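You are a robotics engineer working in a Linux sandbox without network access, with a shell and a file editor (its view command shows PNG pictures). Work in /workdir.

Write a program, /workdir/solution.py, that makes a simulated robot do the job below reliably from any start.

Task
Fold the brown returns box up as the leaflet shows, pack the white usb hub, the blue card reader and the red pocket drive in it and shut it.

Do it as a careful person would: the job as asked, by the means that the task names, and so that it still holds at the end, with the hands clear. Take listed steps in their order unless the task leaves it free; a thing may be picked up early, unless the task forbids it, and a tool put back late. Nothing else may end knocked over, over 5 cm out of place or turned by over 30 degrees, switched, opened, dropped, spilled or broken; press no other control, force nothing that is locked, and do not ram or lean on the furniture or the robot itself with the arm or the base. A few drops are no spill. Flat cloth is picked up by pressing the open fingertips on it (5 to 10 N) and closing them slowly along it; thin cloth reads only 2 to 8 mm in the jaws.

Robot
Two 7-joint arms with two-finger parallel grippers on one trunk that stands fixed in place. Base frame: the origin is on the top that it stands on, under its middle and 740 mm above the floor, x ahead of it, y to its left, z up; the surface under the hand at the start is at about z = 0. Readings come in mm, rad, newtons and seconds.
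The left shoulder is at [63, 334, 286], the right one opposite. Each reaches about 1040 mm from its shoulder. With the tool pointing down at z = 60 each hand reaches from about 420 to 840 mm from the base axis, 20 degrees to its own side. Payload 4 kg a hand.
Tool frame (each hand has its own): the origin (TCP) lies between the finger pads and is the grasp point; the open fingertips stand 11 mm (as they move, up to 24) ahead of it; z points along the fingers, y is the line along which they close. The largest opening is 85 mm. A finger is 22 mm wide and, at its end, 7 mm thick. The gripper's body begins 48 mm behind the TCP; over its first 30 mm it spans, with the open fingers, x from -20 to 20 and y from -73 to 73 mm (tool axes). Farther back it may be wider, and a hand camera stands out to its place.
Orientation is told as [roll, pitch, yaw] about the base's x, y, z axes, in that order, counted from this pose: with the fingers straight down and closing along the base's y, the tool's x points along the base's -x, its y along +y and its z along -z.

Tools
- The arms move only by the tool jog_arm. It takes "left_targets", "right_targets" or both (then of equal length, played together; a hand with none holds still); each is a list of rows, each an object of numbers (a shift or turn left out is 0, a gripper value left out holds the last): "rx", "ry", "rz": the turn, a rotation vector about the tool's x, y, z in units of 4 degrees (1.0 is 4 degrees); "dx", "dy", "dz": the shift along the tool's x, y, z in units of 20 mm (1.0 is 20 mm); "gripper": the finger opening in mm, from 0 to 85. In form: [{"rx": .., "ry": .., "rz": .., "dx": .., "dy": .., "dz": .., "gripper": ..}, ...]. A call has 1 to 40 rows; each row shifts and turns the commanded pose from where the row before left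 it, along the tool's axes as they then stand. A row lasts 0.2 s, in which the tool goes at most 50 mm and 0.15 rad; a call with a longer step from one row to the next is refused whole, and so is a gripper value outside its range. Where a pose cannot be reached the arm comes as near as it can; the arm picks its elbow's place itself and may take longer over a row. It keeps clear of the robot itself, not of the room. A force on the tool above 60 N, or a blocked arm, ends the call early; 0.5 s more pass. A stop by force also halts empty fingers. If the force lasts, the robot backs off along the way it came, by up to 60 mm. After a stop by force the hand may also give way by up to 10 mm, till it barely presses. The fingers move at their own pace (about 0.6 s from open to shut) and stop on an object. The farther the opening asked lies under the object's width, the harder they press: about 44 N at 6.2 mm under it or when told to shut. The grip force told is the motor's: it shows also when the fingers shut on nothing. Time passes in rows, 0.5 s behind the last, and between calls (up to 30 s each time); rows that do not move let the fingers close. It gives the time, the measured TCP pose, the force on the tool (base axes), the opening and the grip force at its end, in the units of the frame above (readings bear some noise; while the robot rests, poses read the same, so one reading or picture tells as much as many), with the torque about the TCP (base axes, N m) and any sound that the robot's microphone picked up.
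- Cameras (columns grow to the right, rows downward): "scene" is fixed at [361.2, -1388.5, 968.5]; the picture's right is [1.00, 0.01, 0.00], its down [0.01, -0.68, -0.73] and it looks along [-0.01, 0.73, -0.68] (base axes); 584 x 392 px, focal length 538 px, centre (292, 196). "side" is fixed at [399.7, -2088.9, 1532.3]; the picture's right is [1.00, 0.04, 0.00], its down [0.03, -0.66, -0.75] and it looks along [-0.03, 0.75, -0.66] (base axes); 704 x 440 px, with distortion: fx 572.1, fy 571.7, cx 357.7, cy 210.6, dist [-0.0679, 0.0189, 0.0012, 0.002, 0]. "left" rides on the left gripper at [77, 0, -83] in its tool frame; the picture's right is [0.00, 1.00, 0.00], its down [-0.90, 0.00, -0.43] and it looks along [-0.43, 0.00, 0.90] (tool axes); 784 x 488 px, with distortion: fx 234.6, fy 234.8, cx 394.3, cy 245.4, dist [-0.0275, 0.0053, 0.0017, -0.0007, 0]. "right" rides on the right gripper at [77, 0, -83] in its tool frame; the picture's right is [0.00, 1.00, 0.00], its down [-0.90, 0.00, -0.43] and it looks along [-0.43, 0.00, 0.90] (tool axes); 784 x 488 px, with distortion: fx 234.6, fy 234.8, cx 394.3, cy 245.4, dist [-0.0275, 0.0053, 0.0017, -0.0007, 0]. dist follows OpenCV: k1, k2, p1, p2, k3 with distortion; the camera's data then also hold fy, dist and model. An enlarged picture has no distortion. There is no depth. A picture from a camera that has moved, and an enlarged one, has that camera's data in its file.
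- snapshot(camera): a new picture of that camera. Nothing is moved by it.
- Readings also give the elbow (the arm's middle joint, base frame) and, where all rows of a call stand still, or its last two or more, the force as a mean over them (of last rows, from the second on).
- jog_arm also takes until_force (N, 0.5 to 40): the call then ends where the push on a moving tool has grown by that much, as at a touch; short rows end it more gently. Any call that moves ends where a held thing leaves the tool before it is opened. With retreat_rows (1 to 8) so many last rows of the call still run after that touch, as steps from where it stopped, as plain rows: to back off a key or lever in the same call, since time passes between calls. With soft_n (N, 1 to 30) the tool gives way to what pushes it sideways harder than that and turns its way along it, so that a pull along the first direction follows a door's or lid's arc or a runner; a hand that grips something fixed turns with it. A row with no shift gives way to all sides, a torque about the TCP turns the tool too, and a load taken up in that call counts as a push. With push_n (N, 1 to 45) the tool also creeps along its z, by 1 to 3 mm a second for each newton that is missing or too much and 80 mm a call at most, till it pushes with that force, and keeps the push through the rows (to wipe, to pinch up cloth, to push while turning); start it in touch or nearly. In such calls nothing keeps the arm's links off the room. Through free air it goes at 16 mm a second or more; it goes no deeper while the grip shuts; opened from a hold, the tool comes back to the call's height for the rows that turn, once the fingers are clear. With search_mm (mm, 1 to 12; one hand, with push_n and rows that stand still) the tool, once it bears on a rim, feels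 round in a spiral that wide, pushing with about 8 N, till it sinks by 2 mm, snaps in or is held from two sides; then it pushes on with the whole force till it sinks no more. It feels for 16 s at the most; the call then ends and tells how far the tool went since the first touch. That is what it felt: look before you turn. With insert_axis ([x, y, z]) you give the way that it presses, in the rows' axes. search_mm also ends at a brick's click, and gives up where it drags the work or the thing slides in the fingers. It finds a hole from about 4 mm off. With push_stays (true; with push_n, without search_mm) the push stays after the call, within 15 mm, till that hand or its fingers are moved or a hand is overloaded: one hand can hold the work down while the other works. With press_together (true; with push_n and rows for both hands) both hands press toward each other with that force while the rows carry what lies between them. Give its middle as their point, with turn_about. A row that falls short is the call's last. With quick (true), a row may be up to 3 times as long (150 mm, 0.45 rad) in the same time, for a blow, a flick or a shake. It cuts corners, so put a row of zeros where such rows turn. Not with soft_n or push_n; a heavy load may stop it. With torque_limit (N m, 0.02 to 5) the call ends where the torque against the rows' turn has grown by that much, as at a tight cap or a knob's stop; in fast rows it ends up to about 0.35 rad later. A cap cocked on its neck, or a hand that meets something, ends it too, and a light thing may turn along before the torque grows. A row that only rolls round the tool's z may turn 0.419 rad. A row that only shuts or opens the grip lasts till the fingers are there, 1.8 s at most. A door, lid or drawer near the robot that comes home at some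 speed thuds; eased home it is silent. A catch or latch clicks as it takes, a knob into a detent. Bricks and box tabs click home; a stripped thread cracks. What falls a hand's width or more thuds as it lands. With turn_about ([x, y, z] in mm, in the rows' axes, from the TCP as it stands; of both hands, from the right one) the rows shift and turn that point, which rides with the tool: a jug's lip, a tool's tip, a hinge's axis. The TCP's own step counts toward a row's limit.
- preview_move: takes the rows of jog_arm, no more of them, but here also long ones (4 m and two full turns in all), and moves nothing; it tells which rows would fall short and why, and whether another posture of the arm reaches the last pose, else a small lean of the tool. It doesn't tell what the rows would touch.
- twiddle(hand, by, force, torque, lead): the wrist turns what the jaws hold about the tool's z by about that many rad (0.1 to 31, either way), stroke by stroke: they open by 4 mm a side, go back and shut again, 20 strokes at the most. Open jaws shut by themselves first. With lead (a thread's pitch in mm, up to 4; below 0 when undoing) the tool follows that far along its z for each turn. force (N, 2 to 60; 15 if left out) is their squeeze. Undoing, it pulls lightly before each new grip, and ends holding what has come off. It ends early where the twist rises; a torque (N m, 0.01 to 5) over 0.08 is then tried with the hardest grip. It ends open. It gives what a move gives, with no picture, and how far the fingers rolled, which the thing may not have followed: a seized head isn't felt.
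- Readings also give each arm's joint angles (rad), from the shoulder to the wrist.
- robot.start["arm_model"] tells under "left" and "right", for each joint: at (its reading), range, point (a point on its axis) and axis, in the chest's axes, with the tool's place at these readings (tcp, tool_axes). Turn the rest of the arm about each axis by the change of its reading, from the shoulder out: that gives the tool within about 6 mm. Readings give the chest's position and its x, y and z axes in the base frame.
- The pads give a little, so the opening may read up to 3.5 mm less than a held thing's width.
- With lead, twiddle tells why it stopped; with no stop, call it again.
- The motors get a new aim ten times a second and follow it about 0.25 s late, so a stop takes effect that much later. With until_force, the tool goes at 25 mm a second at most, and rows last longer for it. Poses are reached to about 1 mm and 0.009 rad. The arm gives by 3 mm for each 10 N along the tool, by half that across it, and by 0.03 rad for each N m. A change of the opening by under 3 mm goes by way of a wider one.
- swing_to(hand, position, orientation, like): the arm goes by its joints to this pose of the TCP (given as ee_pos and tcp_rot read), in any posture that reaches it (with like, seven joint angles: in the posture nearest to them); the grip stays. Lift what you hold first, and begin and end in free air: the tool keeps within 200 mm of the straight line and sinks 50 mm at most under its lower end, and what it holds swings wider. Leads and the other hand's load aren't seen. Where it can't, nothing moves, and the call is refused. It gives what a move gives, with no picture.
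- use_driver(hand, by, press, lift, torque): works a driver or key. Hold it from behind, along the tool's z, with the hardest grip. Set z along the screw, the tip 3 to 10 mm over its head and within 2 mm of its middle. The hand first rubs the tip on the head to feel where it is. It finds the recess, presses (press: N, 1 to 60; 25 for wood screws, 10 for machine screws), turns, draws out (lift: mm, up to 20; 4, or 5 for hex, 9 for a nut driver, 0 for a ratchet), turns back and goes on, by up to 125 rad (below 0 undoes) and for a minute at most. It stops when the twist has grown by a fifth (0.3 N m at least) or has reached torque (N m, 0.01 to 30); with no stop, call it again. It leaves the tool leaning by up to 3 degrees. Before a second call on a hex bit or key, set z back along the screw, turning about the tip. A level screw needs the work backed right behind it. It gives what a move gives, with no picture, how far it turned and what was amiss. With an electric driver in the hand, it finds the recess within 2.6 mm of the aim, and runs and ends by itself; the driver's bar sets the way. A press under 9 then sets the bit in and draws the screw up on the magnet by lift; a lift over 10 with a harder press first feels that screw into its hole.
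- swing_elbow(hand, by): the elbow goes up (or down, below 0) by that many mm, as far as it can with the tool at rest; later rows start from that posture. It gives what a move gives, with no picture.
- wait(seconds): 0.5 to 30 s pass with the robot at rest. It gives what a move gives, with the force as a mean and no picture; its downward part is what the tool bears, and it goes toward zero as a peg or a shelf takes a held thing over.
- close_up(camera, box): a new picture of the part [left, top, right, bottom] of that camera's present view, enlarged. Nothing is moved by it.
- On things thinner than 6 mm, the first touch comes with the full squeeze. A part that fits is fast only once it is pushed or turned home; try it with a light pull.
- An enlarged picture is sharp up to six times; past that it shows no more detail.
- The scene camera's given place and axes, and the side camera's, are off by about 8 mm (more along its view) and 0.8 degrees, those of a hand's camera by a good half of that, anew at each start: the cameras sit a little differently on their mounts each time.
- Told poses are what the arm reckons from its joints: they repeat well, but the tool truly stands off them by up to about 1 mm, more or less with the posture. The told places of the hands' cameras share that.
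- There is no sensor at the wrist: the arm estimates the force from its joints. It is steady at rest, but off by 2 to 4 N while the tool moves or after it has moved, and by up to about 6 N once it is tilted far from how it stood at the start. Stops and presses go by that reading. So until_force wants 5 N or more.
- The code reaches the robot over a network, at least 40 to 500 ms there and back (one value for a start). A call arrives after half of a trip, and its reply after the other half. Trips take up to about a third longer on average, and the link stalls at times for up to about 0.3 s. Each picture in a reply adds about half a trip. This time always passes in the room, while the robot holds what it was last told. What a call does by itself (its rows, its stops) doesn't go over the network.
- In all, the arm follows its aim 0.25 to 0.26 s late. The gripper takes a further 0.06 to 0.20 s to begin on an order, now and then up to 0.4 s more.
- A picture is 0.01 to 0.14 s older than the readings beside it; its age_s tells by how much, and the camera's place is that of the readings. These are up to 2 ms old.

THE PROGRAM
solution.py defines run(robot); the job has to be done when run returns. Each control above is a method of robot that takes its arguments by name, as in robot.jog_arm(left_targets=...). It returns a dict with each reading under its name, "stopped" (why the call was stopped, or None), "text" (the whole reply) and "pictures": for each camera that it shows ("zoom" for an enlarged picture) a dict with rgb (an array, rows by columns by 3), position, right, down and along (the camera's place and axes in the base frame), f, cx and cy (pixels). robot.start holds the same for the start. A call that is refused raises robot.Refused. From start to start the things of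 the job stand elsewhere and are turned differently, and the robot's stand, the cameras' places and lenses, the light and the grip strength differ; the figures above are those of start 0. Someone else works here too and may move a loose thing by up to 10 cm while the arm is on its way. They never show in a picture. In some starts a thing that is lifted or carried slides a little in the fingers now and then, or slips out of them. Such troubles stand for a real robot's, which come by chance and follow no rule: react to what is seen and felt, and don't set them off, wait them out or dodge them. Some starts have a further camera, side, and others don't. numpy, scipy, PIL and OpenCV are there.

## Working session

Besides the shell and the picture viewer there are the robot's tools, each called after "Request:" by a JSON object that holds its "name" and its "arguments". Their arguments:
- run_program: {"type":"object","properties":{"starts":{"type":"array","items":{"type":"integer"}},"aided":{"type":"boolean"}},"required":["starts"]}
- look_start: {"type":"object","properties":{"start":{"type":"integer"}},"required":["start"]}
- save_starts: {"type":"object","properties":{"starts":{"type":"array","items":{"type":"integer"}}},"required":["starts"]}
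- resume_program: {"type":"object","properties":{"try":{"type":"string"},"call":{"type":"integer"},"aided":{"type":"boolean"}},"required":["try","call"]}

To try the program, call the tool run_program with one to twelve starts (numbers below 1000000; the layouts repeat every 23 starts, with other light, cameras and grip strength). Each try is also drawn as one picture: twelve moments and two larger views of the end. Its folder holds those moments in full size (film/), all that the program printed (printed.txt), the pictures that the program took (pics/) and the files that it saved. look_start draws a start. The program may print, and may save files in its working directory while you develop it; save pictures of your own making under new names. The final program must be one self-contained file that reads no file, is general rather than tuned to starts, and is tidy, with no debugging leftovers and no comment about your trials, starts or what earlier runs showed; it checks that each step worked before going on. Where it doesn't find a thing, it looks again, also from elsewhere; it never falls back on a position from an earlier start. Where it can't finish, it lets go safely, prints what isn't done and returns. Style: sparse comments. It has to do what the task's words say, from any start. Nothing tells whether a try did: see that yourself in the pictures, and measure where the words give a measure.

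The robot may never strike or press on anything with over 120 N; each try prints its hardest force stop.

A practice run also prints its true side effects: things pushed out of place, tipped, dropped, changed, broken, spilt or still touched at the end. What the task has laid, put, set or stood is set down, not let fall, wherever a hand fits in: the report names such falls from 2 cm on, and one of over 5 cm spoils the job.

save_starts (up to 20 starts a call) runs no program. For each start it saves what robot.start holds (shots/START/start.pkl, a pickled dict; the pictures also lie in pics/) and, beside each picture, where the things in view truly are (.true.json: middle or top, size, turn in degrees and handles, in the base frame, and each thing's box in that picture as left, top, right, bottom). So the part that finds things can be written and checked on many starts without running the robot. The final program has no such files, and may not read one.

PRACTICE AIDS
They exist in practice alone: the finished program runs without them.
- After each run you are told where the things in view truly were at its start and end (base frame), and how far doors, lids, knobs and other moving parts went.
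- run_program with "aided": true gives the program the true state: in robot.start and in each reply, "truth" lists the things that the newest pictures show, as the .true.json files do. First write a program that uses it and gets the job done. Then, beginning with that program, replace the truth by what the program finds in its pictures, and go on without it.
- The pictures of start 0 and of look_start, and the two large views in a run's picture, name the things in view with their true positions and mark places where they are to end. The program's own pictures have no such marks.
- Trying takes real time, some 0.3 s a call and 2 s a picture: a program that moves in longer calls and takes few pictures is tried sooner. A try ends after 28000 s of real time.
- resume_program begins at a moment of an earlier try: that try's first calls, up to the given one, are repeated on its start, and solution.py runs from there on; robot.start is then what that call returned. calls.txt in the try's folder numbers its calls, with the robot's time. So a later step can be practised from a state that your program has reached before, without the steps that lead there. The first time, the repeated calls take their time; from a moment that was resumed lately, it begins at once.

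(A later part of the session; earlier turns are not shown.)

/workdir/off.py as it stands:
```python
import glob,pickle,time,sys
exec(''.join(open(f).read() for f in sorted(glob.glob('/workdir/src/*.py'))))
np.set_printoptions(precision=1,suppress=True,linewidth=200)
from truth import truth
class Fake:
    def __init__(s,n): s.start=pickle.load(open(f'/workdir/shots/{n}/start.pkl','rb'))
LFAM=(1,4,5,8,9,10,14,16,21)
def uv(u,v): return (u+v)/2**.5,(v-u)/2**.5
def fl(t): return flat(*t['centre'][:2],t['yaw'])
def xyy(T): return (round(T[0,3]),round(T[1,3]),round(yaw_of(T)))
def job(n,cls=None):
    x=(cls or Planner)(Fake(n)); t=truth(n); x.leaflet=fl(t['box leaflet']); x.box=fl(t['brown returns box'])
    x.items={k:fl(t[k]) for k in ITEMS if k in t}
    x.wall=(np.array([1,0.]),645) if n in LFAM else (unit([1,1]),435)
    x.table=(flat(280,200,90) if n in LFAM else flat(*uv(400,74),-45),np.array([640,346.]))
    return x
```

```bash
cd /workdir; cat src/g1* src/g2*
```

```text
MOUNT_SPREAD = np.array([3, 3, 7, .35, .35, .35])


def sort_colours(a, b, light):
    """From the logarithms of red/green, blue/green and green, each counted from the table's own."""
    table = (abs(a) < .13) & (abs(b + .08) < .21) & (light > -1.8)
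    card = (abs(a - .47) < .16) & (b < .45 - 1.2 * a) & (light > -2.2)
    return {'table': table, 'card': card, 'off': ~table,
            'white': (abs(a - .26) < .09) & (abs(b - .16) < .11) & (light > -.5),
            'red': (a > .52) & (b > .1 - .45 * a) & (light > -2) | (a > .34) & (b > 0) & (light > .1),
            'blue': (a < .13) & (b > .3) & (light > -1.5) | (a < .22) & (b > .26) & (light > 0)}


def hidden(eye, P, C, r):
    """Which of the points lie behind the balls."""
    rays, to = unit(P - eye), C - eye
    along = rays @ to.T
    behind = (along > 0) & (along < np.linalg.norm(P - eye, axis=-1)[..., None]) & (np.sum(to * to, 1) - along ** 2 < r ** 2)
    return behind[..., np.linalg.norm(to, axis=1) > r + 15].any(-1)


class View:
    """An undistorted picture, sorted into colours where the robot does not hide the table.
    Views of one camera share its tints and the error of its mount."""

    def __init__(self, picture, tints, mount, balls):
        self.f = np.array([picture['f'], picture.get('fy', picture['f'])])
        self.centre = np.array([picture['cx'], picture['cy']]) - .5
        self.told = rigid(np.transpose([picture[k] for k in ('right', 'down', 'along')]), picture['position'])
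        self.mount, rgb = mount, picture['rgb']
        self.size = np.array(rgb.shape[1::-1])
        if picture.get('dist') is not None:
            lens = np.vstack([np.column_stack([np.diag(self.f), self.centre]), EZ])
            rgb = cv2.undistort(rgb, lens, np.array(picture['dist']))
        r, g, b = np.moveaxis(np.log(cv2.GaussianBlur(rgb.astype('f4'), (0, 0), .7) + 2), -1, 0)
        shade = np.stack([r - g, b - g, g])
        lit = (b < g + .05) & (b > r - .15) & (g > 3.9)
        greenest = np.percentile(np.where(lit, r - g, 0), 2)
        if greenest < -.14:
            tints.append(np.median(shade[:, lit & (r - g < greenest + .1)], 1))
        tint = np.median(tints or [(-.24, -.18, 4.6)], 0)
        rays = (np.stack(np.meshgrid(*(np.arange(2, n, 4) for n in self.size)), -1) - self.centre) / self.f
        far = apply(self.told, np.dstack([rays, np.ones(rays.shape[:2])]) * 5000)
        free = cv2.resize(hidden(self.told[:3, 3], far, *balls).astype('u1'), g.shape[::-1]) == 0
        self.colours = {name: mask & free for name, mask in sort_colours(*shade - tint[:, None, None]).items()}

    def project(self, P, mount=None):
        """Pixels, and pixels per mm; the latter is 0 for what is not in front of the camera."""
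        mount = self.mount if mount is None else mount
        local = apply(inv(self.told @ rigid(cv2.Rodrigues(np.radians(mount[3:]))[0], mount[:3])), P)
        depth = np.maximum(local[..., 2], 10)
        return local[..., :2] / depth[..., None] * self.f + self.centre, np.where(depth > 10, self.f[0] / depth, 0)

    def read(self, image, pixels):
        u, v = np.moveaxis(np.clip(pixels + 1.5, 0, self.size + 1).astype(int), -1, 0)
        return np.pad(image, 1)[v, u]

    def at(self, image, P):
        pixels, scale = self.project(P)
        return self.read(image, pixels) * (scale > 0)

    def covered(self, slabs):
        mask = np.zeros(self.size[::-1], 'u1')
        for part in slabs:
            pixels, scale = self.project(part)
            if scale.any():
                cv2.fillConvexPoly(mask, cv2.convexHull((pixels[scale > 0] * 8).astype('i4')), 1, shift=3)
        return mask > 0

    def silhouette(self, slabs):
        """Stretches of the slabs' edges that bound the whole: number, face, pixel, outward normal, pixels per mm."""
        mask = self.covered(slabs)
        (A, a), (B, b) = (self.project(np.concatenate([np.roll(part, k, 0) for part in slabs])) for k in (0, 1))
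        number = np.tile(np.nonzero((a * b).all(1))[0], 2)
        normal = unit((A - B)[number].sum(1)[:, ::-1] * (1, -1) + 1e-9) * np.repeat((1, -1), len(number) // 2)[:, None]
        middle, scale = self.project(stretches(slabs))
        face = np.argmax(np.sum(middle[number] * normal[:, None], -1), 1)
        pixel = middle[number, face]
        keep = (np.abs(pixel - self.size / 2) < self.size / 2 - 5).all(1)
        for out in (2, 4):
            keep &= ~self.read(mask, pixel + out * normal)
        return number[keep], face[keep], pixel[keep], normal[keep], scale[number, face][keep]

    def edges(self, pixel, normal, reach, inside, outside):
        """How many pixels outward from each point the one colour gives way to the other; nan where it does not."""
        t = np.arange(-60, 60.1, .5)
        lines = (pixel[:, None] + t[:, None] * normal[:, None]).astype('f4')
        sign = self.colours[inside].astype('f4') - self.colours[outside]
        s = cv2.remap(cv2.GaussianBlur(sign, (0, 0), .9), lines, None, cv2.INTER_LINEAR)
        crossing = (s > 0) & (np.roll(s, -1, 1) <= 0) & (np.roll(s, 5, 1) > .4) & (np.roll(s, -6, 1) < -.4)
        far = np.where(crossing, np.abs(t), 999)
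        rows, k = np.arange(len(s)), np.argmin(far[:, :-1], 1)
        offset = t[k] + .5 * s[rows, k] / np.maximum(s[rows, k] - s[rows, k + 1], 1e-6)
        return np.where(far[rows, k] < np.minimum(reach + 1, 55), offset, np.nan)


def slab(outline, thickness, spacing):
    """Nodes (n, 2, 3) round the lower and the upper face of a convex slab."""
    nodes = np.concatenate([np.linspace(a, b, 1 + int(np.hypot(*np.subtract(a, b)) / spacing), endpoint=False)
                            for a, b in zip(outline, outline[1:] + outline[:1])])
    return np.stack([np.column_stack([nodes, np.full(len(nodes), z)]) for z in (0, thickness)], 1)


def stretches(slabs):
    return np.concatenate([(part + np.roll(part, 1, 0)) / 2 for part in slabs])


def numbers(T, *more):
    return np.array([T[0, 3], T[1, 3], yaw_of(T), *more])


def spots(frame, half, step):
    return apply(frame, [(x, y, 0) for x in np.arange(-half[0], half[0], step) for y in np.arange(-half[1], half[1], step)])


class Shape:
    """A thing's slabs as a function of its numbers, of which the first are x, y and yaw."""

    def __init__(self, parts, inside, outside, grain, enough=0, full_turn=360):
        self.parts, self.inside, self.outside = parts, inside, outside
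        self.grain, self.enough, self.yaws = grain, enough, range(0, full_turn, 10)

    def slabs(self, x):
        return [apply(flat(*x[:3]), part) for part in self.parts(x[3:])]

    def fit(self, views, x, spread, reaches=(24, 12, 6, 4, 3), mounts=()):
        """Moves the numbers, and these cameras' mounts, till the silhouette lies on the edges in the views."""
        n, prior = len(x), np.concatenate([x, *(0 * m for m in mounts)])
        x, spread = np.concatenate([x, *mounts]), np.concatenate([spread, *[MOUNT_SPREAD] * len(mounts)])
        for reach in reaches:
            slabs, rows = self.slabs(x[:n]), [np.zeros((0, len(x) + 1))]
            nudged = np.array([stretches(self.slabs(x[:n] + .1 * d)) for d in np.eye(n)])
            for view in views:
                number, face, pixel, normal, scale = view.silhouette(slabs)
                if not len(number):
                    continue
                change = np.zeros((len(x), len(number), 2))
                change[:n] = view.project(nudged[:, number, face])[0] - pixel
                for k in (n + 6 * i for i, mount in enumerate(mounts) if mount is view.mount):
                    points = stretches(slabs)[number, face]
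                    change[k:k + 6] = [view.project(points, view.mount + .1 * d)[0] - pixel for d in np.eye(6)]
                offset = view.edges(pixel, normal, reach * scale, self.inside, self.outside)
                row = np.column_stack([np.sum(change * normal, -1).T * 10, offset]) / np.hypot(.5, .7 * scale)[:, None]
                rows.append(row[np.isfinite(offset)])
            J, r, step = np.concatenate(rows)[:, :-1], np.concatenate(rows)[:, -1], 0 * x
            for _ in range(5):
                weighted = J.T * .3 / (1 + ((r - J @ step) / (reach / 2.5)) ** 2)
                step = np.linalg.solve(weighted @ J + np.diag(spread ** -2.), weighted @ r + (prior - x) / spread ** 2)
            x = x + step
            for i, mount in enumerate(mounts):
                mount[:] = x[n + 6 * i:n + 6 * i + 6]
        return x[:n]

    def verdict(self, views, x, slack=2):
        """How many stretches of the silhouette the views bear out, and how many they contradict."""
        slabs, good, bad = self.slabs(x), 0, 0
        for view in views:
            _, _, pixel, normal, scale = view.silhouette(slabs)
            step = normal * (1.5 + slack * scale[:, None])
            own, rest, mask = view.colours[self.inside], view.colours[self.outside], view.covered(slabs)
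            good += np.sum(view.read(own, pixel - step) & view.read(rest, pixel + step))
            bad += np.sum(view.read(rest & mask, pixel - step) | view.read(own & ~mask, pixel + step))
        return good, bad

    def contradicted(self, views, x, slack=5):
        good, bad = self.verdict(views, x, slack)
        return bad > 13 + good / 5

    def best(self, views, guesses, spread, slack=2):
        """The fit that the views bear out best, the first guess being favoured; None if they bear out none."""
        fits = [self.fit(views, x, spread, np.maximum(slack, (self.grain * 1.2, self.grain * .7, 6, 4, 3))) for x in guesses]
        if not fits:
            return None
        good, bad = np.transpose([self.verdict(views, x, slack) for x in fits])
        merit = np.where((good >= self.enough) & (bad < good * (.18 + (slack / 25) ** 2)), (good - 3 * bad) / (good + bad + 30), -9)
        merit[0] += .03
        return fits[np.argmax(merit)] if merit.max() > -8 else None

    def search(self, views, more, frame, half, count=5):
        """The few places in this rectangle where the thing's colour is seen inside it and the ground's around it."""
        parts = [part[:, 1] for part in self.parts(more)]
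        inner = np.concatenate([.7 * part + .3 * part.mean(0) for part in parts])
        outer = np.concatenate([part + unit(part - part.mean(0)) * self.grain for part in parts]) * (1, 1, 0)
        for part in parts:
            hull = cv2.convexHull(part[:, :2].astype('f4'))
            outer = outer[[cv2.pointPolygonTest(hull, (u, v), True) < -self.grain / 3 for u, v, _ in outer.tolist()]]
        inner, outer = (points[::1 + len(points) // 50] for points in (inner, outer))
        images = [[view.colours[colour].astype('f4') for colour in (self.inside, self.outside)] for view in views]
        places = spots(frame, half, self.grain * .8)
        places = places[sum((view.at(own - rest, places + 5 * EZ) for view, (own, rest) in zip(views, images)), places[:, 2]) >= 0]
        merit, yaws, found = np.zeros((len(places), len(self.yaws))), np.array(self.yaws), []
        for view, (own, rest) in zip(views, images):
            for (k, yaw), (points, image) in product(enumerate(yaws), ((inner, 2 * own - 2 * rest), (outer, rest - own / 2))):
                merit[:, k] += view.at(image, apply(flat(0, 0, yaw), points) + places[:, None]).mean(1)
        for _ in range(min(count, len(places))):
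            i, k = np.unravel_index(np.argmax(merit), merit.shape)
            found.append(np.array([*places[i, :2], yaws[k], *more]))
            merit[np.ix_(np.linalg.norm(places - places[i], axis=1) < 2 * self.grain, np.cos(np.radians(yaws - yaws[k])) > .9)] = -99
        return found


def item_shape(name):
    length, width, height, _ = ITEMS[name]
    block = slab(symmetric([(length / 2, -width / 2), (length / 2, width / 2)]), height, 6) + EZ * BOARD / 2
    return Shape(lambda _: [block], name.split()[0], 'ground', 10, 18, 180)


CREASES = [name for name in PANELS if name != 'base']
CARD = [(name, slab(panel[3], BOARD, 9)) for name, panel in PANELS.items()] + \
       [('inner', slab(mirrored([(37.5, -190), (70.5, -190), (70.5, -196), (37.5, -196)], s), BOARD, 9)) for s in (-1, 1)]
SHEET = slab(symmetric([(210, 0), (210, 305)]), 2, 15)
STAND = [apply(shift(0, -96.5) @ turn(EX, 60.2), SHEET), apply(shift(0, -96.5), SHEET * (1, .633, 1))]
BOX = Shape(lambda angles: [apply(panel_frame(name, dict(zip(CREASES, angles))), part) for name, part in CARD],
            'card', 'table', 20, 60)
LEAFLET = Shape(lambda _: STAND, 'white', 'table', 30, 25)
TABLE = Shape(lambda half: [slab(symmetric([(1, -1), (1, 1)]), 0, .04) * (*half, 1)], 'table', 'off', 30)
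SHAPES = {name: item_shape(name) for name in ITEMS}


CAMERA = np.array([77., 0., -83.])


class Sight(Planner):
    """Makes out the things in the pictures."""

    def __init__(self, robot):
        super().__init__(robot)
        self.tints = {camera: [] for camera in robot.start['pictures']}
        self.mounts = {camera: np.zeros(6) for camera in robot.start['pictures']}
        self.expected = {}

    def body(self):
        parts = [self.arms[hand].spheres(self.joints(hand), self.opening(hand)) for hand in HANDS]
        parts += [(np.linspace(a, b, 16), np.full(16, size)) for a, b, size in MAST]
        return tuple(map(np.concatenate, zip(*parts)))

    def shoot(self, camera):
        picture = self.note(self.robot.snapshot(camera=camera))['pictures'][camera]
        return View(picture, self.tints[camera], self.mounts[camera], self.body())

    def find_table(self, views, slack):
        P = spots(np.eye(4), (1500, 1500), 10)
        votes = sum(view.at(view.colours['table'] * 2 - view.colours['off'], P) for view in views)
        mask = cv2.morphologyEx((votes > 0).reshape(300, 300).astype('u1'), cv2.MORPH_OPEN, np.ones((4, 4), 'u1'))
        count, labels = cv2.connectedComponents(cv2.dilate(mask, np.ones((35, 35), 'u1')))
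        if count < 2:
            return False
        top = (labels * mask).ravel() == 1 + np.argmax(np.bincount(labels[mask > 0])[1:])
        centre, size, yaw = cv2.minAreaRect(P[top, :2].astype('f4'))
        x = TABLE.fit(views, np.array([*centre, yaw, *np.divide(size, 2)]), np.array([20, 20, 3, 20, 20]),
                      np.maximum(slack, (50, 30, 16, 8)))
        self.table = flat(*x[:3]), x[3:]
        return True

    def find_leaflet(self, views, slack):
        """The wall runs along the table's edge behind it."""
        x = LEAFLET.best(views, LEAFLET.search(views, (), *self.table), np.array([30, 30, 10]), slack)
        if x is not None:
            self.leaflet, (frame, half) = flat(*x), self.table
            sides = [(s * frame[:2, k], s * frame[:2, k] @ frame[:2, 3] + half[k] + 10) for k in (0, 1) for s in (1, -1)]
            self.wall = max(sides, key=lambda side: side[0] @ self.leaflet[:2, 1])
        return x is not None

    def box_numbers(self):
        return numbers(self.box, *(self.folds[name] for name in CREASES))

    def find_box(self, views, before=None, slack=2):
        """Each crease lies somewhere between its angle before and its expected one."""
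        now, was = (np.array([folds[name] for name in CREASES]) for folds in (self.folds, before or self.folds))
        shares = (1, .75, .5, .25, 0, 1.15) if (now != was).any() else (1,)
        spread = np.concatenate([(20, 20, 8), np.where(now != was, 8, np.where(np.abs(now) > 3, 2, .3))])
        x = None
        if self.box is not None:
            x = BOX.best(views, [numbers(self.box, *(was + t * (now - was))) for t in shares], spread, slack)
        if x is None:
            places = BOX.search(views, now, *self.table, count=4)
            x = BOX.best(views, [np.append(p[:3], was + t * (now - was)) for p in places for t in shares[::2]], spread, slack)
        if x is not None:
            self.relocate(flat(*x[:3]))
            self.folds = {'base': 0, **dict(zip(CREASES, x[3:]))}
        return x is not None

    def relocate(self, box):
        """What is packed goes with the box."""
        for name in filter(self.packed, ITEMS):
            self.items[name] = box @ inv(self.box) @ self.items[name]
        self.box = box

    def find_item(self, name, views):
        """An item that is seen not to be in its place, and nowhere else, is forgotten."""
        shape, spread, x = SHAPES[name], np.array([20, 20, 15]), None
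        standing = [part for part in BOX.slabs(self.box_numbers()) if part[..., 2].max() > 10]
        for view in views:
            view.colours['ground'] = (view.colours['table'] | view.colours['card']) & ~view.covered(standing)
        if name in self.items:
            x = shape.best(views, [numbers(self.items[name])], spread)
            if x is None and not shape.contradicted(views, numbers(self.items[name])):
                return
        if x is None:
            self.items.pop(name, None)
            x = shape.best(views, shape.search(views, (), *self.table), spread)
        if x is not None:
            on_card = panel_gap(np.array([[*x[:2], 0]]), np.ones(1), PANELS, self.box, self.folds, fingers=True) < -10
            self.items[name] = raised(flat(*x), BOARD * on_card)

    def packed(self, name):
        if name not in self.items or self.folds['back'] < 20:
            return False
        return bool((np.abs(apply(inv(self.box) @ self.items[name], footprint(name))[:, :2] - (0, 4)) < (88, 72)).all())


class Eyes(Sight):
    """Takes the hands' cameras to where they see what is wanted."""

    def rise(self, hand):
        here, arm = self.pose(hand), self.arms[hand]
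        inward = unit(arm.base - here[:3, 3] * (1, 1, 0))
        for height, back in product((180, 130, 80), (0, 60, 120, 180)):
            way = [raised(here, 70), shift(*inward * back + EZ * height) @ here]
            Q, room = arm.follow(np.array([way]), start=self.joints(hand))
            if room[0] > .15 and self.free_space(hand, Q[0]).min() > SAFE:
                return self.move(hand, way)

    def hover(self, points, height, earlier, hands=HANDS, offsets=None):
        """A view of the points from above, unlike those from the earlier poses; None if no hand gets one."""
        centre = (points.min(0) + points.max(0)) / 2 * (1, 1, 0)
        if offsets is None:
            offsets = [0 * EX] + [apply(turn(EZ, bearing), EX * radius) for radius in (80, 170, 300) for bearing in range(0, 360, 45)]
        columns = [np.linspace(arm.base, arm.base + 300 * EZ, 8) for arm in self.arms.values()]
        columns = np.concatenate(columns + [np.linspace(a, b, 12) for a, b, _ in MAST[::2]])
        poses, costs = [], []
        for offset, azimuth in product(offsets, range(0, 360, 30)):
            eye = centre + offset + height * EZ
            aim = turn(np.cross(EZ, offset + 1e-6), np.degrees(np.arctan2(np.linalg.norm(offset), height)))
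            poses.append(shift(*eye) @ aim @ leaning(8, azimuth) @ shift(*-CAMERA))
            x, y, z = apply(inv(poses[-1] @ shift(*CAMERA) @ turn(EY, -25.6)), points).T
            seen = (np.abs(y) < 1.5 * z) & (x < .95 * z) & (x > -.15 * z) & ~hidden(eye, points, columns, np.full(len(columns), 45))
            costs.append(np.linalg.norm(offset) / 6 + 100 * (1 - seen.mean()) +
                         sum(80 * np.exp(-np.dot(apart(poses[-1], T), (1 / 400, 1 / 1.2))) for T in earlier))
        best = self.choose(np.array(poses)[:, None], 85, PANELS, costs, hands)
        if best is None:
            return None
        _, hand, i, Q = best
        earlier.append(poses[i])
        cone = np.concatenate([points + t * (apply(poses[i], CAMERA) - points) for t in (.1, .35, .6)])
        cone = cone[np.linalg.norm((cone - self.arms[other(hand)].base)[:, :2], axis=1) > 200]
        try:
            with suppress(Failed):
                self.make_way(other(hand), Q, points=cone)
            self.travel(hand, poses[i], Q[0])
            self.grip(hand, 85)
        except Failed as trouble:
            print('Trouble:', trouble)
            return None
        return self.shoot(hand)

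    def box_views(self, hands=HANDS, scales=(1, 1, 1.2, 1.2, 1, 1.3), offsets=None):
        points, earlier = outline_points(self.folds), []
        height = 230 + .32 * np.ptp(points[:, 1]) + .6 * max(0, points[:, 2].max() - 60)
        views = (self.hover(apply(self.box, points), height * scale, earlier, hands, offsets) for scale in scales)
        return filter(None, views)

    def calibrate(self, scales):
        """Learns how the hands' cameras sit on their mounts, from views of the flat blank that have to agree."""
        spread, mounts = np.array([20, 20, 8] + [.01] * len(CREASES)), [self.mounts[hand] for hand in HANDS]
        for _ in range(3):
            views = [view for hand in HANDS for view in self.box_views([hand], scales)]
            x = BOX.best(views, BOX.search(views, np.zeros(len(CREASES)), *self.table), spread, 12)
            if x is not None:
                x = BOX.fit(views, x, spread, (20, 12, 8, 6, 4, 3, 3), mounts)
                self.box = flat(*x[:3])
                if not any(BOX.contradicted([view], x) for view in views):
                    return views
        raise Failed('the views of the blank do not agree')

    def survey(self):
        for hand in HANDS:
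            self.rise(hand)
        views = [self.shoot(camera) for camera in self.mounts]
        for spin in (40, -80, 0):
            if self.find_table(views, 25) and self.find_leaflet(views, 25) and self.find_box(views, slack=25):
                break
            if not spin:
                raise Failed('the table, the leaflet or the blank is not to be seen')
            for hand in HANDS:
                self.attempt(hand, [self.aim[hand] @ turn(EZ, spin)])
                views.append(self.shoot(hand))
        self.folds, self.wall = dict(FLAT), (self.wall[0], self.wall[1] - 40)
        views = [view for view in views if any(view.mount is self.mounts[hand] for hand in HANDS)] + self.calibrate((1, 1, 1))
        self.find_table(views, 0)
        self.find_leaflet(views, 6)
        for name in ITEMS:
            self.find_item(name, views)
        self.hunt()

    def hunt(self, first=None):
        """Looks all over the table for the items whose place is not known."""
        (frame, half), earlier = self.table, []
        along = np.eye(3)[np.argmax(half)] * half.max()
        centres = [frame @ shift(*k * along) for k in (.6, -.6, 0, .8, -.8)]
        for centre in 2 * [self.box if first is None else first, self.box, *centres]:
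            lost = [name for name in ITEMS if name not in self.items]
            if not lost:
                return
            view = self.hover(spots(centre, (200, 200), 80), 380, earlier)
            for name in lost if view else ():
                self.find_item(name, [view])
        if len(self.items) < len(ITEMS):
            raise Failed('the %s is not to be seen' % ' or the '.join(set(ITEMS) - set(self.items)))

    def overlook(self):
        """Looks at the box, whose expected folds may or may not have been made, and at what lies around it."""
        before, self.folds, self.expected = self.folds, {**self.folds, **self.expected}, {}
        aslant = [self.box[:3, :3] @ apply(turn(EZ, bearing), 280 * EX) for bearing in range(-20, 201, 20)]
        for view in self.box_views(offsets=aslant if self.folds['lid'] > 60 else None):
            if self.find_box([view], before):
                break
        else:
            raise Failed('the box is not to be made out')
        if LEAFLET.contradicted([view], numbers(self.leaflet), 10):
            self.find_leaflet([view], 6)
        for name in ITEMS:
            self.find_item(name, [view])
        self.hunt()

    def glance(self, hand):
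        """The box's place as this hand sees it from where it is."""
        views = [self.shoot(hand)]
        if BOX.contradicted(views, self.box_numbers()):
            raise Failed('the box is not where it was')
        return flat(*BOX.fit(views, self.box_numbers(), np.array([2, 2, .6] + [.01] * len(CREASES)), (6, 4, 3))[:3])

    def spot(self, name, hand):
        """Looks for an item with the hand that is over it; tells whether it is still where it was."""
        before = self.items[name]
        self.find_item(name, [self.shoot(hand)])
        if name not in self.items:
            self.hunt(before)
            return False
        turned = (yaw_of(inv(before) @ self.items[name]) + 90) % 180 - 90
        self.items[name] = shift(*self.items[name][:3, 3] - before[:3, 3]) @ before @ turn(EZ, turned)
        return apart(before, self.items[name])[0] < 15 and abs(turned) < 15
```

```bash
cd /workdir; cat dev.py m; cat data.py; cat p3.py | head -80; ls runs/062_start235 runs/062_start239; cat runs/062_start235/printed.txt; tail -5 runs/062_start235/calls.txt
```

```text
try: np
except NameError: import numpy as np

import pickle, base64, time, traceback
np.set_printoptions(precision=1,suppress=True,linewidth=200)
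KEY={'front wall':'front','wall top':'rim','inner wall':'inner','back wall':'back','lid':'lid','lid flap':'flap'}
for _s,_n in((1,'right'),(-1,'left')):
    KEY[_n+' side']=('side',_s);KEY[_n+' lid wing']=('wing',_s);KEY[_n+' front ear']=('ear',_s,-1);KEY[_n+' back ear']=('ear',_s,1)
def short(k): return k if isinstance(k,str) else k[0]+''.join('-+'[a>0] for a in k[1:])
def xyy(T): return '(%.0f %.0f %.1f)'%(T[0,3],T[1,3],yaw_of(T))
def fl(t,z=0): return shift(z=z)@flat(*t['centre'][:2],t['yaw'])
KEEP=('table','wall','leaflet','box','folds','items','asked','clicks','mounts','tints','expected','truth')
def terr(T,t,sym=360):
    d=numbers(T)-numbers(fl(t)); d[2]=(d[2]+sym/2)%sym-sym/2; return '[%.1f %.1f %.1f]'%tuple(d)
class Dev:
    truth=None; told={}; shots=[]; t0=time.time()
    def say(s,*a): print('#%d t%.0f r%.0f'%(s.robot._n-1,s.state['time'],time.time()-s.t0),*a,flush=True)
    def note(s,rep):
        super().note(rep); s.eat(rep)
        if 'as much as was asked' in (rep.get('stopped') or '') and 'heard' not in rep['text']: return rep
        ex=[l for l in rep.get('text','').split('\n') if 'heard' in l or 'reach' in l]
        if rep.get('stopped') or ex: s.say('  !',(rep.get('stopped') or '')[:90],' '.join(ex)[:200])
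        return rep
    def eat(s,rep):
        if s.truth is None: s.truth={}
        t=rep.get('truth')
        if t:
            for a in (t['things'] if isinstance(t,dict) else t): s.truth[a['name'].replace('brown returns box ','')]=a
    def true_box(s): return fl(s.truth['brown returns box'])
    def true_folds(s): return {KEY.get(k,k):v['now'] for k,v in s.truth.items() if 'now' in v}
    def news(s):
        if 'brown returns box' not in s.truth: return ''
        new={k:v for k,v in s.true_folds().items() if abs(v-s.told.get(k,0))>1.5}; s.told={**s.told,**new}
        return 'true '+xyy(s.true_box())+' '+' '.join('%s=%.0f'%(short(k),v) for k,v in new.items())
    def e(s,T,name='brown returns box'): return 'err'+terr(T,s.truth[name],180 if name in ITEMS else 360) if name in s.truth else xyy(T)
    def shoot(s,hand):
        v=super().shoot(hand); v.n=s.robot._n-1
        s.shots.append(dict(n=s.robot._n-1,hand=hand,state={k:x for k,x in s.state.items() if k.startswith(HANDS)},truth=dict(s.truth),
                            box=s.box,folds=dict(s.folds),items=dict(s.items),mount=s.mounts[hand].copy(),tint=list(s.tints[hand]),table=s.table,leaflet=s.leaflet,
                            why=[f.name for f in traceback.extract_stack()[-8:-1]]))
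        pickle.dump((s.robot.start['arm_model'],s.shots),open('shots.pkl','wb'))
        s.lastview=v
        return v
    def trace(s,tag,h,*a):
        a=[round(float(x),1) if isinstance(x,float) else x for x in a]
        if h is None: return s.say(tag,*a)
        if PEEK and s.truth.get('brown returns box'): s.note(s.robot.snapshot(camera='scene'))
        I=inv(s.box); T=I@s.pose(h); tp=apply(T,(0,0,tip(s.opening(h))))
        s.say('   ',tag,*a,h[0],'tip',tp,'F',I[:3,:3]@s.force(h),'op',s.opening(h),s.news() if PEEK else '')
    def bring(s,steps,places):
        k=14-len(steps); s.say('== step',k,short(steps[0].name),'place',xyy(places[0]))
        pickle.dump((k,places,{a:getattr(s,a) for a in KEEP if hasattr(s,a)}),open('state_%d.pkl'%(s.robot._n-1),'wb'))
        return super().bring(steps,places)
    def calibrate(s,scales):
        if max(s.folds.values())>20: return True
        s.say('calibrate: box',s.e(s.box),'wall',s.wall,'leaflet',s.e(s.leaflet,'box leaflet'))
        v=super().calibrate(scales); s.say('calibrated',len(v),s.e(s.box),*s.mounts.values()); return v
    def survey(s):
        super().survey()
        s.say('surveyed table',xyy(s.table[0]),s.table[1],'wall',s.wall,'leaflet',s.e(s.leaflet,'box leaflet'),*[s.e(T,n) for n,T in s.items.items()])
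    def overlook(s):
        f0=dict(s.folds); ex=dict(s.expected); super().overlook(); tf=s.true_folds()
        off=['%s %.0f/%.0f'%(short(k),v,tf.get(k,np.nan)) for k,v in s.folds.items() if k in ex or abs(v-tf.get(k,v))>6 or (not tf and abs(v-f0[k])>3)]
        s.say('  look',s.e(s.box),BOX.verdict([s.lastview],s.box_numbers()),*off,'|',s.news())
    def glance(s,hand):
        try: T=super().glance(hand); s.say('  glance',hand[0],s.e(T),'held',s.e(s.box),BOX.verdict([s.lastview],s.box_numbers(),5)); return T
        except Failed: s.say('  glance NO',hand[0],'held',s.e(s.box),BOX.verdict([s.lastview],s.box_numbers(),5)); raise
    def spot(s,name,hand):
        r=super().spot(name,hand); s.say('  spot',name.split()[0],r,s.e(s.items[name],name),SHAPES[name].verdict([s.lastview],numbers(s.items[name]))); return r
    def hunt(s,first=None):
        lost=[n for n in ITEMS if n not in s.items]
        if lost: s.say('  hunt',lost)
        super().hunt(first)
        if lost: s.say('  hunted',*[s.e(s.items[n],n) for n in lost])
def dev_run(robot,cls):
    x=cls(robot); x.eat(robot.start); steps=leaflet_steps()
    try:
        if RESUME:
            k,places,d=pickle.loads(base64.b64decode(RESUME)); x.__dict__.update(d); steps=steps[k:]; x.eat(robot.start)
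            if 'exp' in globals(): return exp(x,steps,places)
        else:
            x.survey(); places=x.plan(steps); x.say('plan',*[xyy(p) for p,q in zip(places,[None]+places) if p is not q])
        x.work(steps[:STOP],places[:STOP]) if STOP else x.work(steps,places); x.say('DONE')
    except Failed as e: x.say('FAILED',e); x.retreat()
#!/usr/bin/env python3
"""m [truth|eyes|final] [peek] [try call]: builds solution.py"""
import sys,glob,re,base64,py_compile,os
os.chdir('/workdir'); a=sys.argv[1:]
src=''.join(open(f).read() for f in sorted(glob.glob('src/*.py')))
if a[0]=='final':
    src=re.sub(r'^ *(job|self)\.trace\(.*\n','',src,flags=re.M)
else:
    res=None; t=[x for x in a if re.match(r'\d+(_start\d+)?$',x)]
    if t:
        d=glob.glob('runs/%03d_%s'%(int(t[0].split('_')[0]),t[0].split('_')[1] if '_' in t[0] else '*'))[0]; print(d); res=base64.b64encode(open(glob.glob(d+'/**/state_%s.pkl'%t[1],recursive=True)[0],'rb').read()).decode()
    src+=open('dev.py').read()+'\nPEEK=%r\nSTOP=None\nRESUME=%r\n'%('peek' in a,res)
    src+='class X(Dev,Job): pass\ndef run(robot): dev_run(robot,X)\n'
    if 'exp' in a: src+=open('e1.py').read()
open('solution.py','w').write(src); py_compile.compile('solution.py',doraise=True)
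import glob,pickle,json,os,numpy as np
from PIL import Image
def loadpic(f):
    p=json.load(open(f[:-4]+'.json')); p['rgb']=np.array(Image.open(f).convert('RGB')); p['file']=f; return p
def load(run):
    d=sorted(glob.glob('/workdir/runs/%s*'%run))[0]
    m,S=pickle.load(open(d+'/shots.pkl','rb'))
    F=sorted([f for f in glob.glob(d+'/pics/*.png') if f.endswith(('left.png','right.png')) and not os.path.basename(f).startswith('000_')],key=lambda f:int(os.path.basename(f).split('_')[0]))
    assert len(F)==len(S),(len(F),len(S))
    for s,f in zip(S,F):
        assert s['hand'] in f; s['file']=f
    return m,S
from off import *
from data import *
from dev import KEY,short
def true_box(s): return fl(s['truth']['brown returns box'])
def tfolds(s): return {**FLAT,**{KEY.get(a,a):v['now'] for a,v in s['truth'].items() if 'now' in v}}
def seer(run):
    m,S=load(run); x=Sight(Fake(0)); x.arms={h:Arm(m[h],(0,.2,285.8)) for h in HANDS}
    return x,S
def view_of(x,s):
    x.state.update(s['state']); v=View(loadpic(s['file']),x.tints[s['hand']],x.mounts[s['hand']],x.body()); v.file=s['file']; return v
def err(T,t,sym=360):
    d=numbers(T)-numbers(fl(t)); d[2]=(d[2]+sym/2)%sym-sym/2; return d
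def draw(view,shape,x,k=2,im=None):
    if im is None:
        p=loadpic(view.file); K=np.vstack([np.column_stack([np.diag(view.f),view.centre]),EZ])
        im=cv2.undistort(p['rgb'],K,np.array(p['dist'])) if p.get('dist') is not None else p['rgb']
        free=view.colours['table']|view.colours['off']; im=np.where(free[...,None],im,im//2+(0,0,70)).astype('u1')
        im=cv2.resize(im,None,fx=k,fy=k,interpolation=cv2.INTER_CUBIC)
    _,_,px,nm,sc=view.silhouette(shape.slabs(x))
    if len(px):
      off=view.edges(px,nm,4*sc,shape.inside,shape.outside)
      for q,o in zip(px,off): cv2.circle(im,tuple(((q+.5)*k*4-2).astype(int)),5,(255,0,0) if np.isnan(o) else (255,255,0),-1,cv2.LINE_AA,2)
    return im
def sheet(ims,cols,f='v/a.png'):
    ims=list(ims)+[ims[0]*0]*(-len(ims)%cols); Image.fromarray(np.vstack([np.hstack(ims[i:i+cols]) for i in range(0,len(ims),cols)])).save(f)
runs/062_start235:
calls.txt
film
film.png
pics
printed.txt
shots.pkl
solution.py

runs/062_start239:
calls.txt
film
film.png
pics
printed.txt
shots.pkl
solution.py
state_172.pkl
state_202.pkl
state_225.pkl
state_261.pkl
state_283.pkl
state_305.pkl
state_331.pkl
state_35.pkl
state_358.pkl
state_387.pkl
state_414.pkl
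state_439.pkl
state_478.pkl
state_513.pkl
state_537.pkl
#6 t4 r23 calibrate: box err[2.9 6.7 0.7] wall (array([ 1., -0.]), np.float64(614.6754181456372)) leaflet err[3.9 5.4 -0.4]
#24 t61 r106 calibrated 6 err[-0.1 0.4 0.2] [0. 0. 0. 0. 0. 0.] [-3.4 -4.2 -1.2  0.2 -0.1 -0.2] [-1.6 -0.3 -2.5  0.  -0.2  0.4] [0. 0. 0. 0. 0. 0.]
#24 t61 r162   hunt ['white usb hub']
#33 t106 r243   hunted err[-0.1 1.3 -0.3]
#33 t106 r243 surveyed table (292 199 89.9) [646.9 348.7] wall (array([ 1., -0.]), np.float64(650.0152989422529)) leaflet err[1.6 -2.0 -0.4] err[-1.5 0.2 -0.6] err[-0.7 0.6 -0.8] err[-0.1 1.3 -0.3]
29 96.7 s swing_to
30 100.4 s swing_to
31 100.6 s snapshot
32 106.3 s swing_to
33 106.5 s snapshot
```

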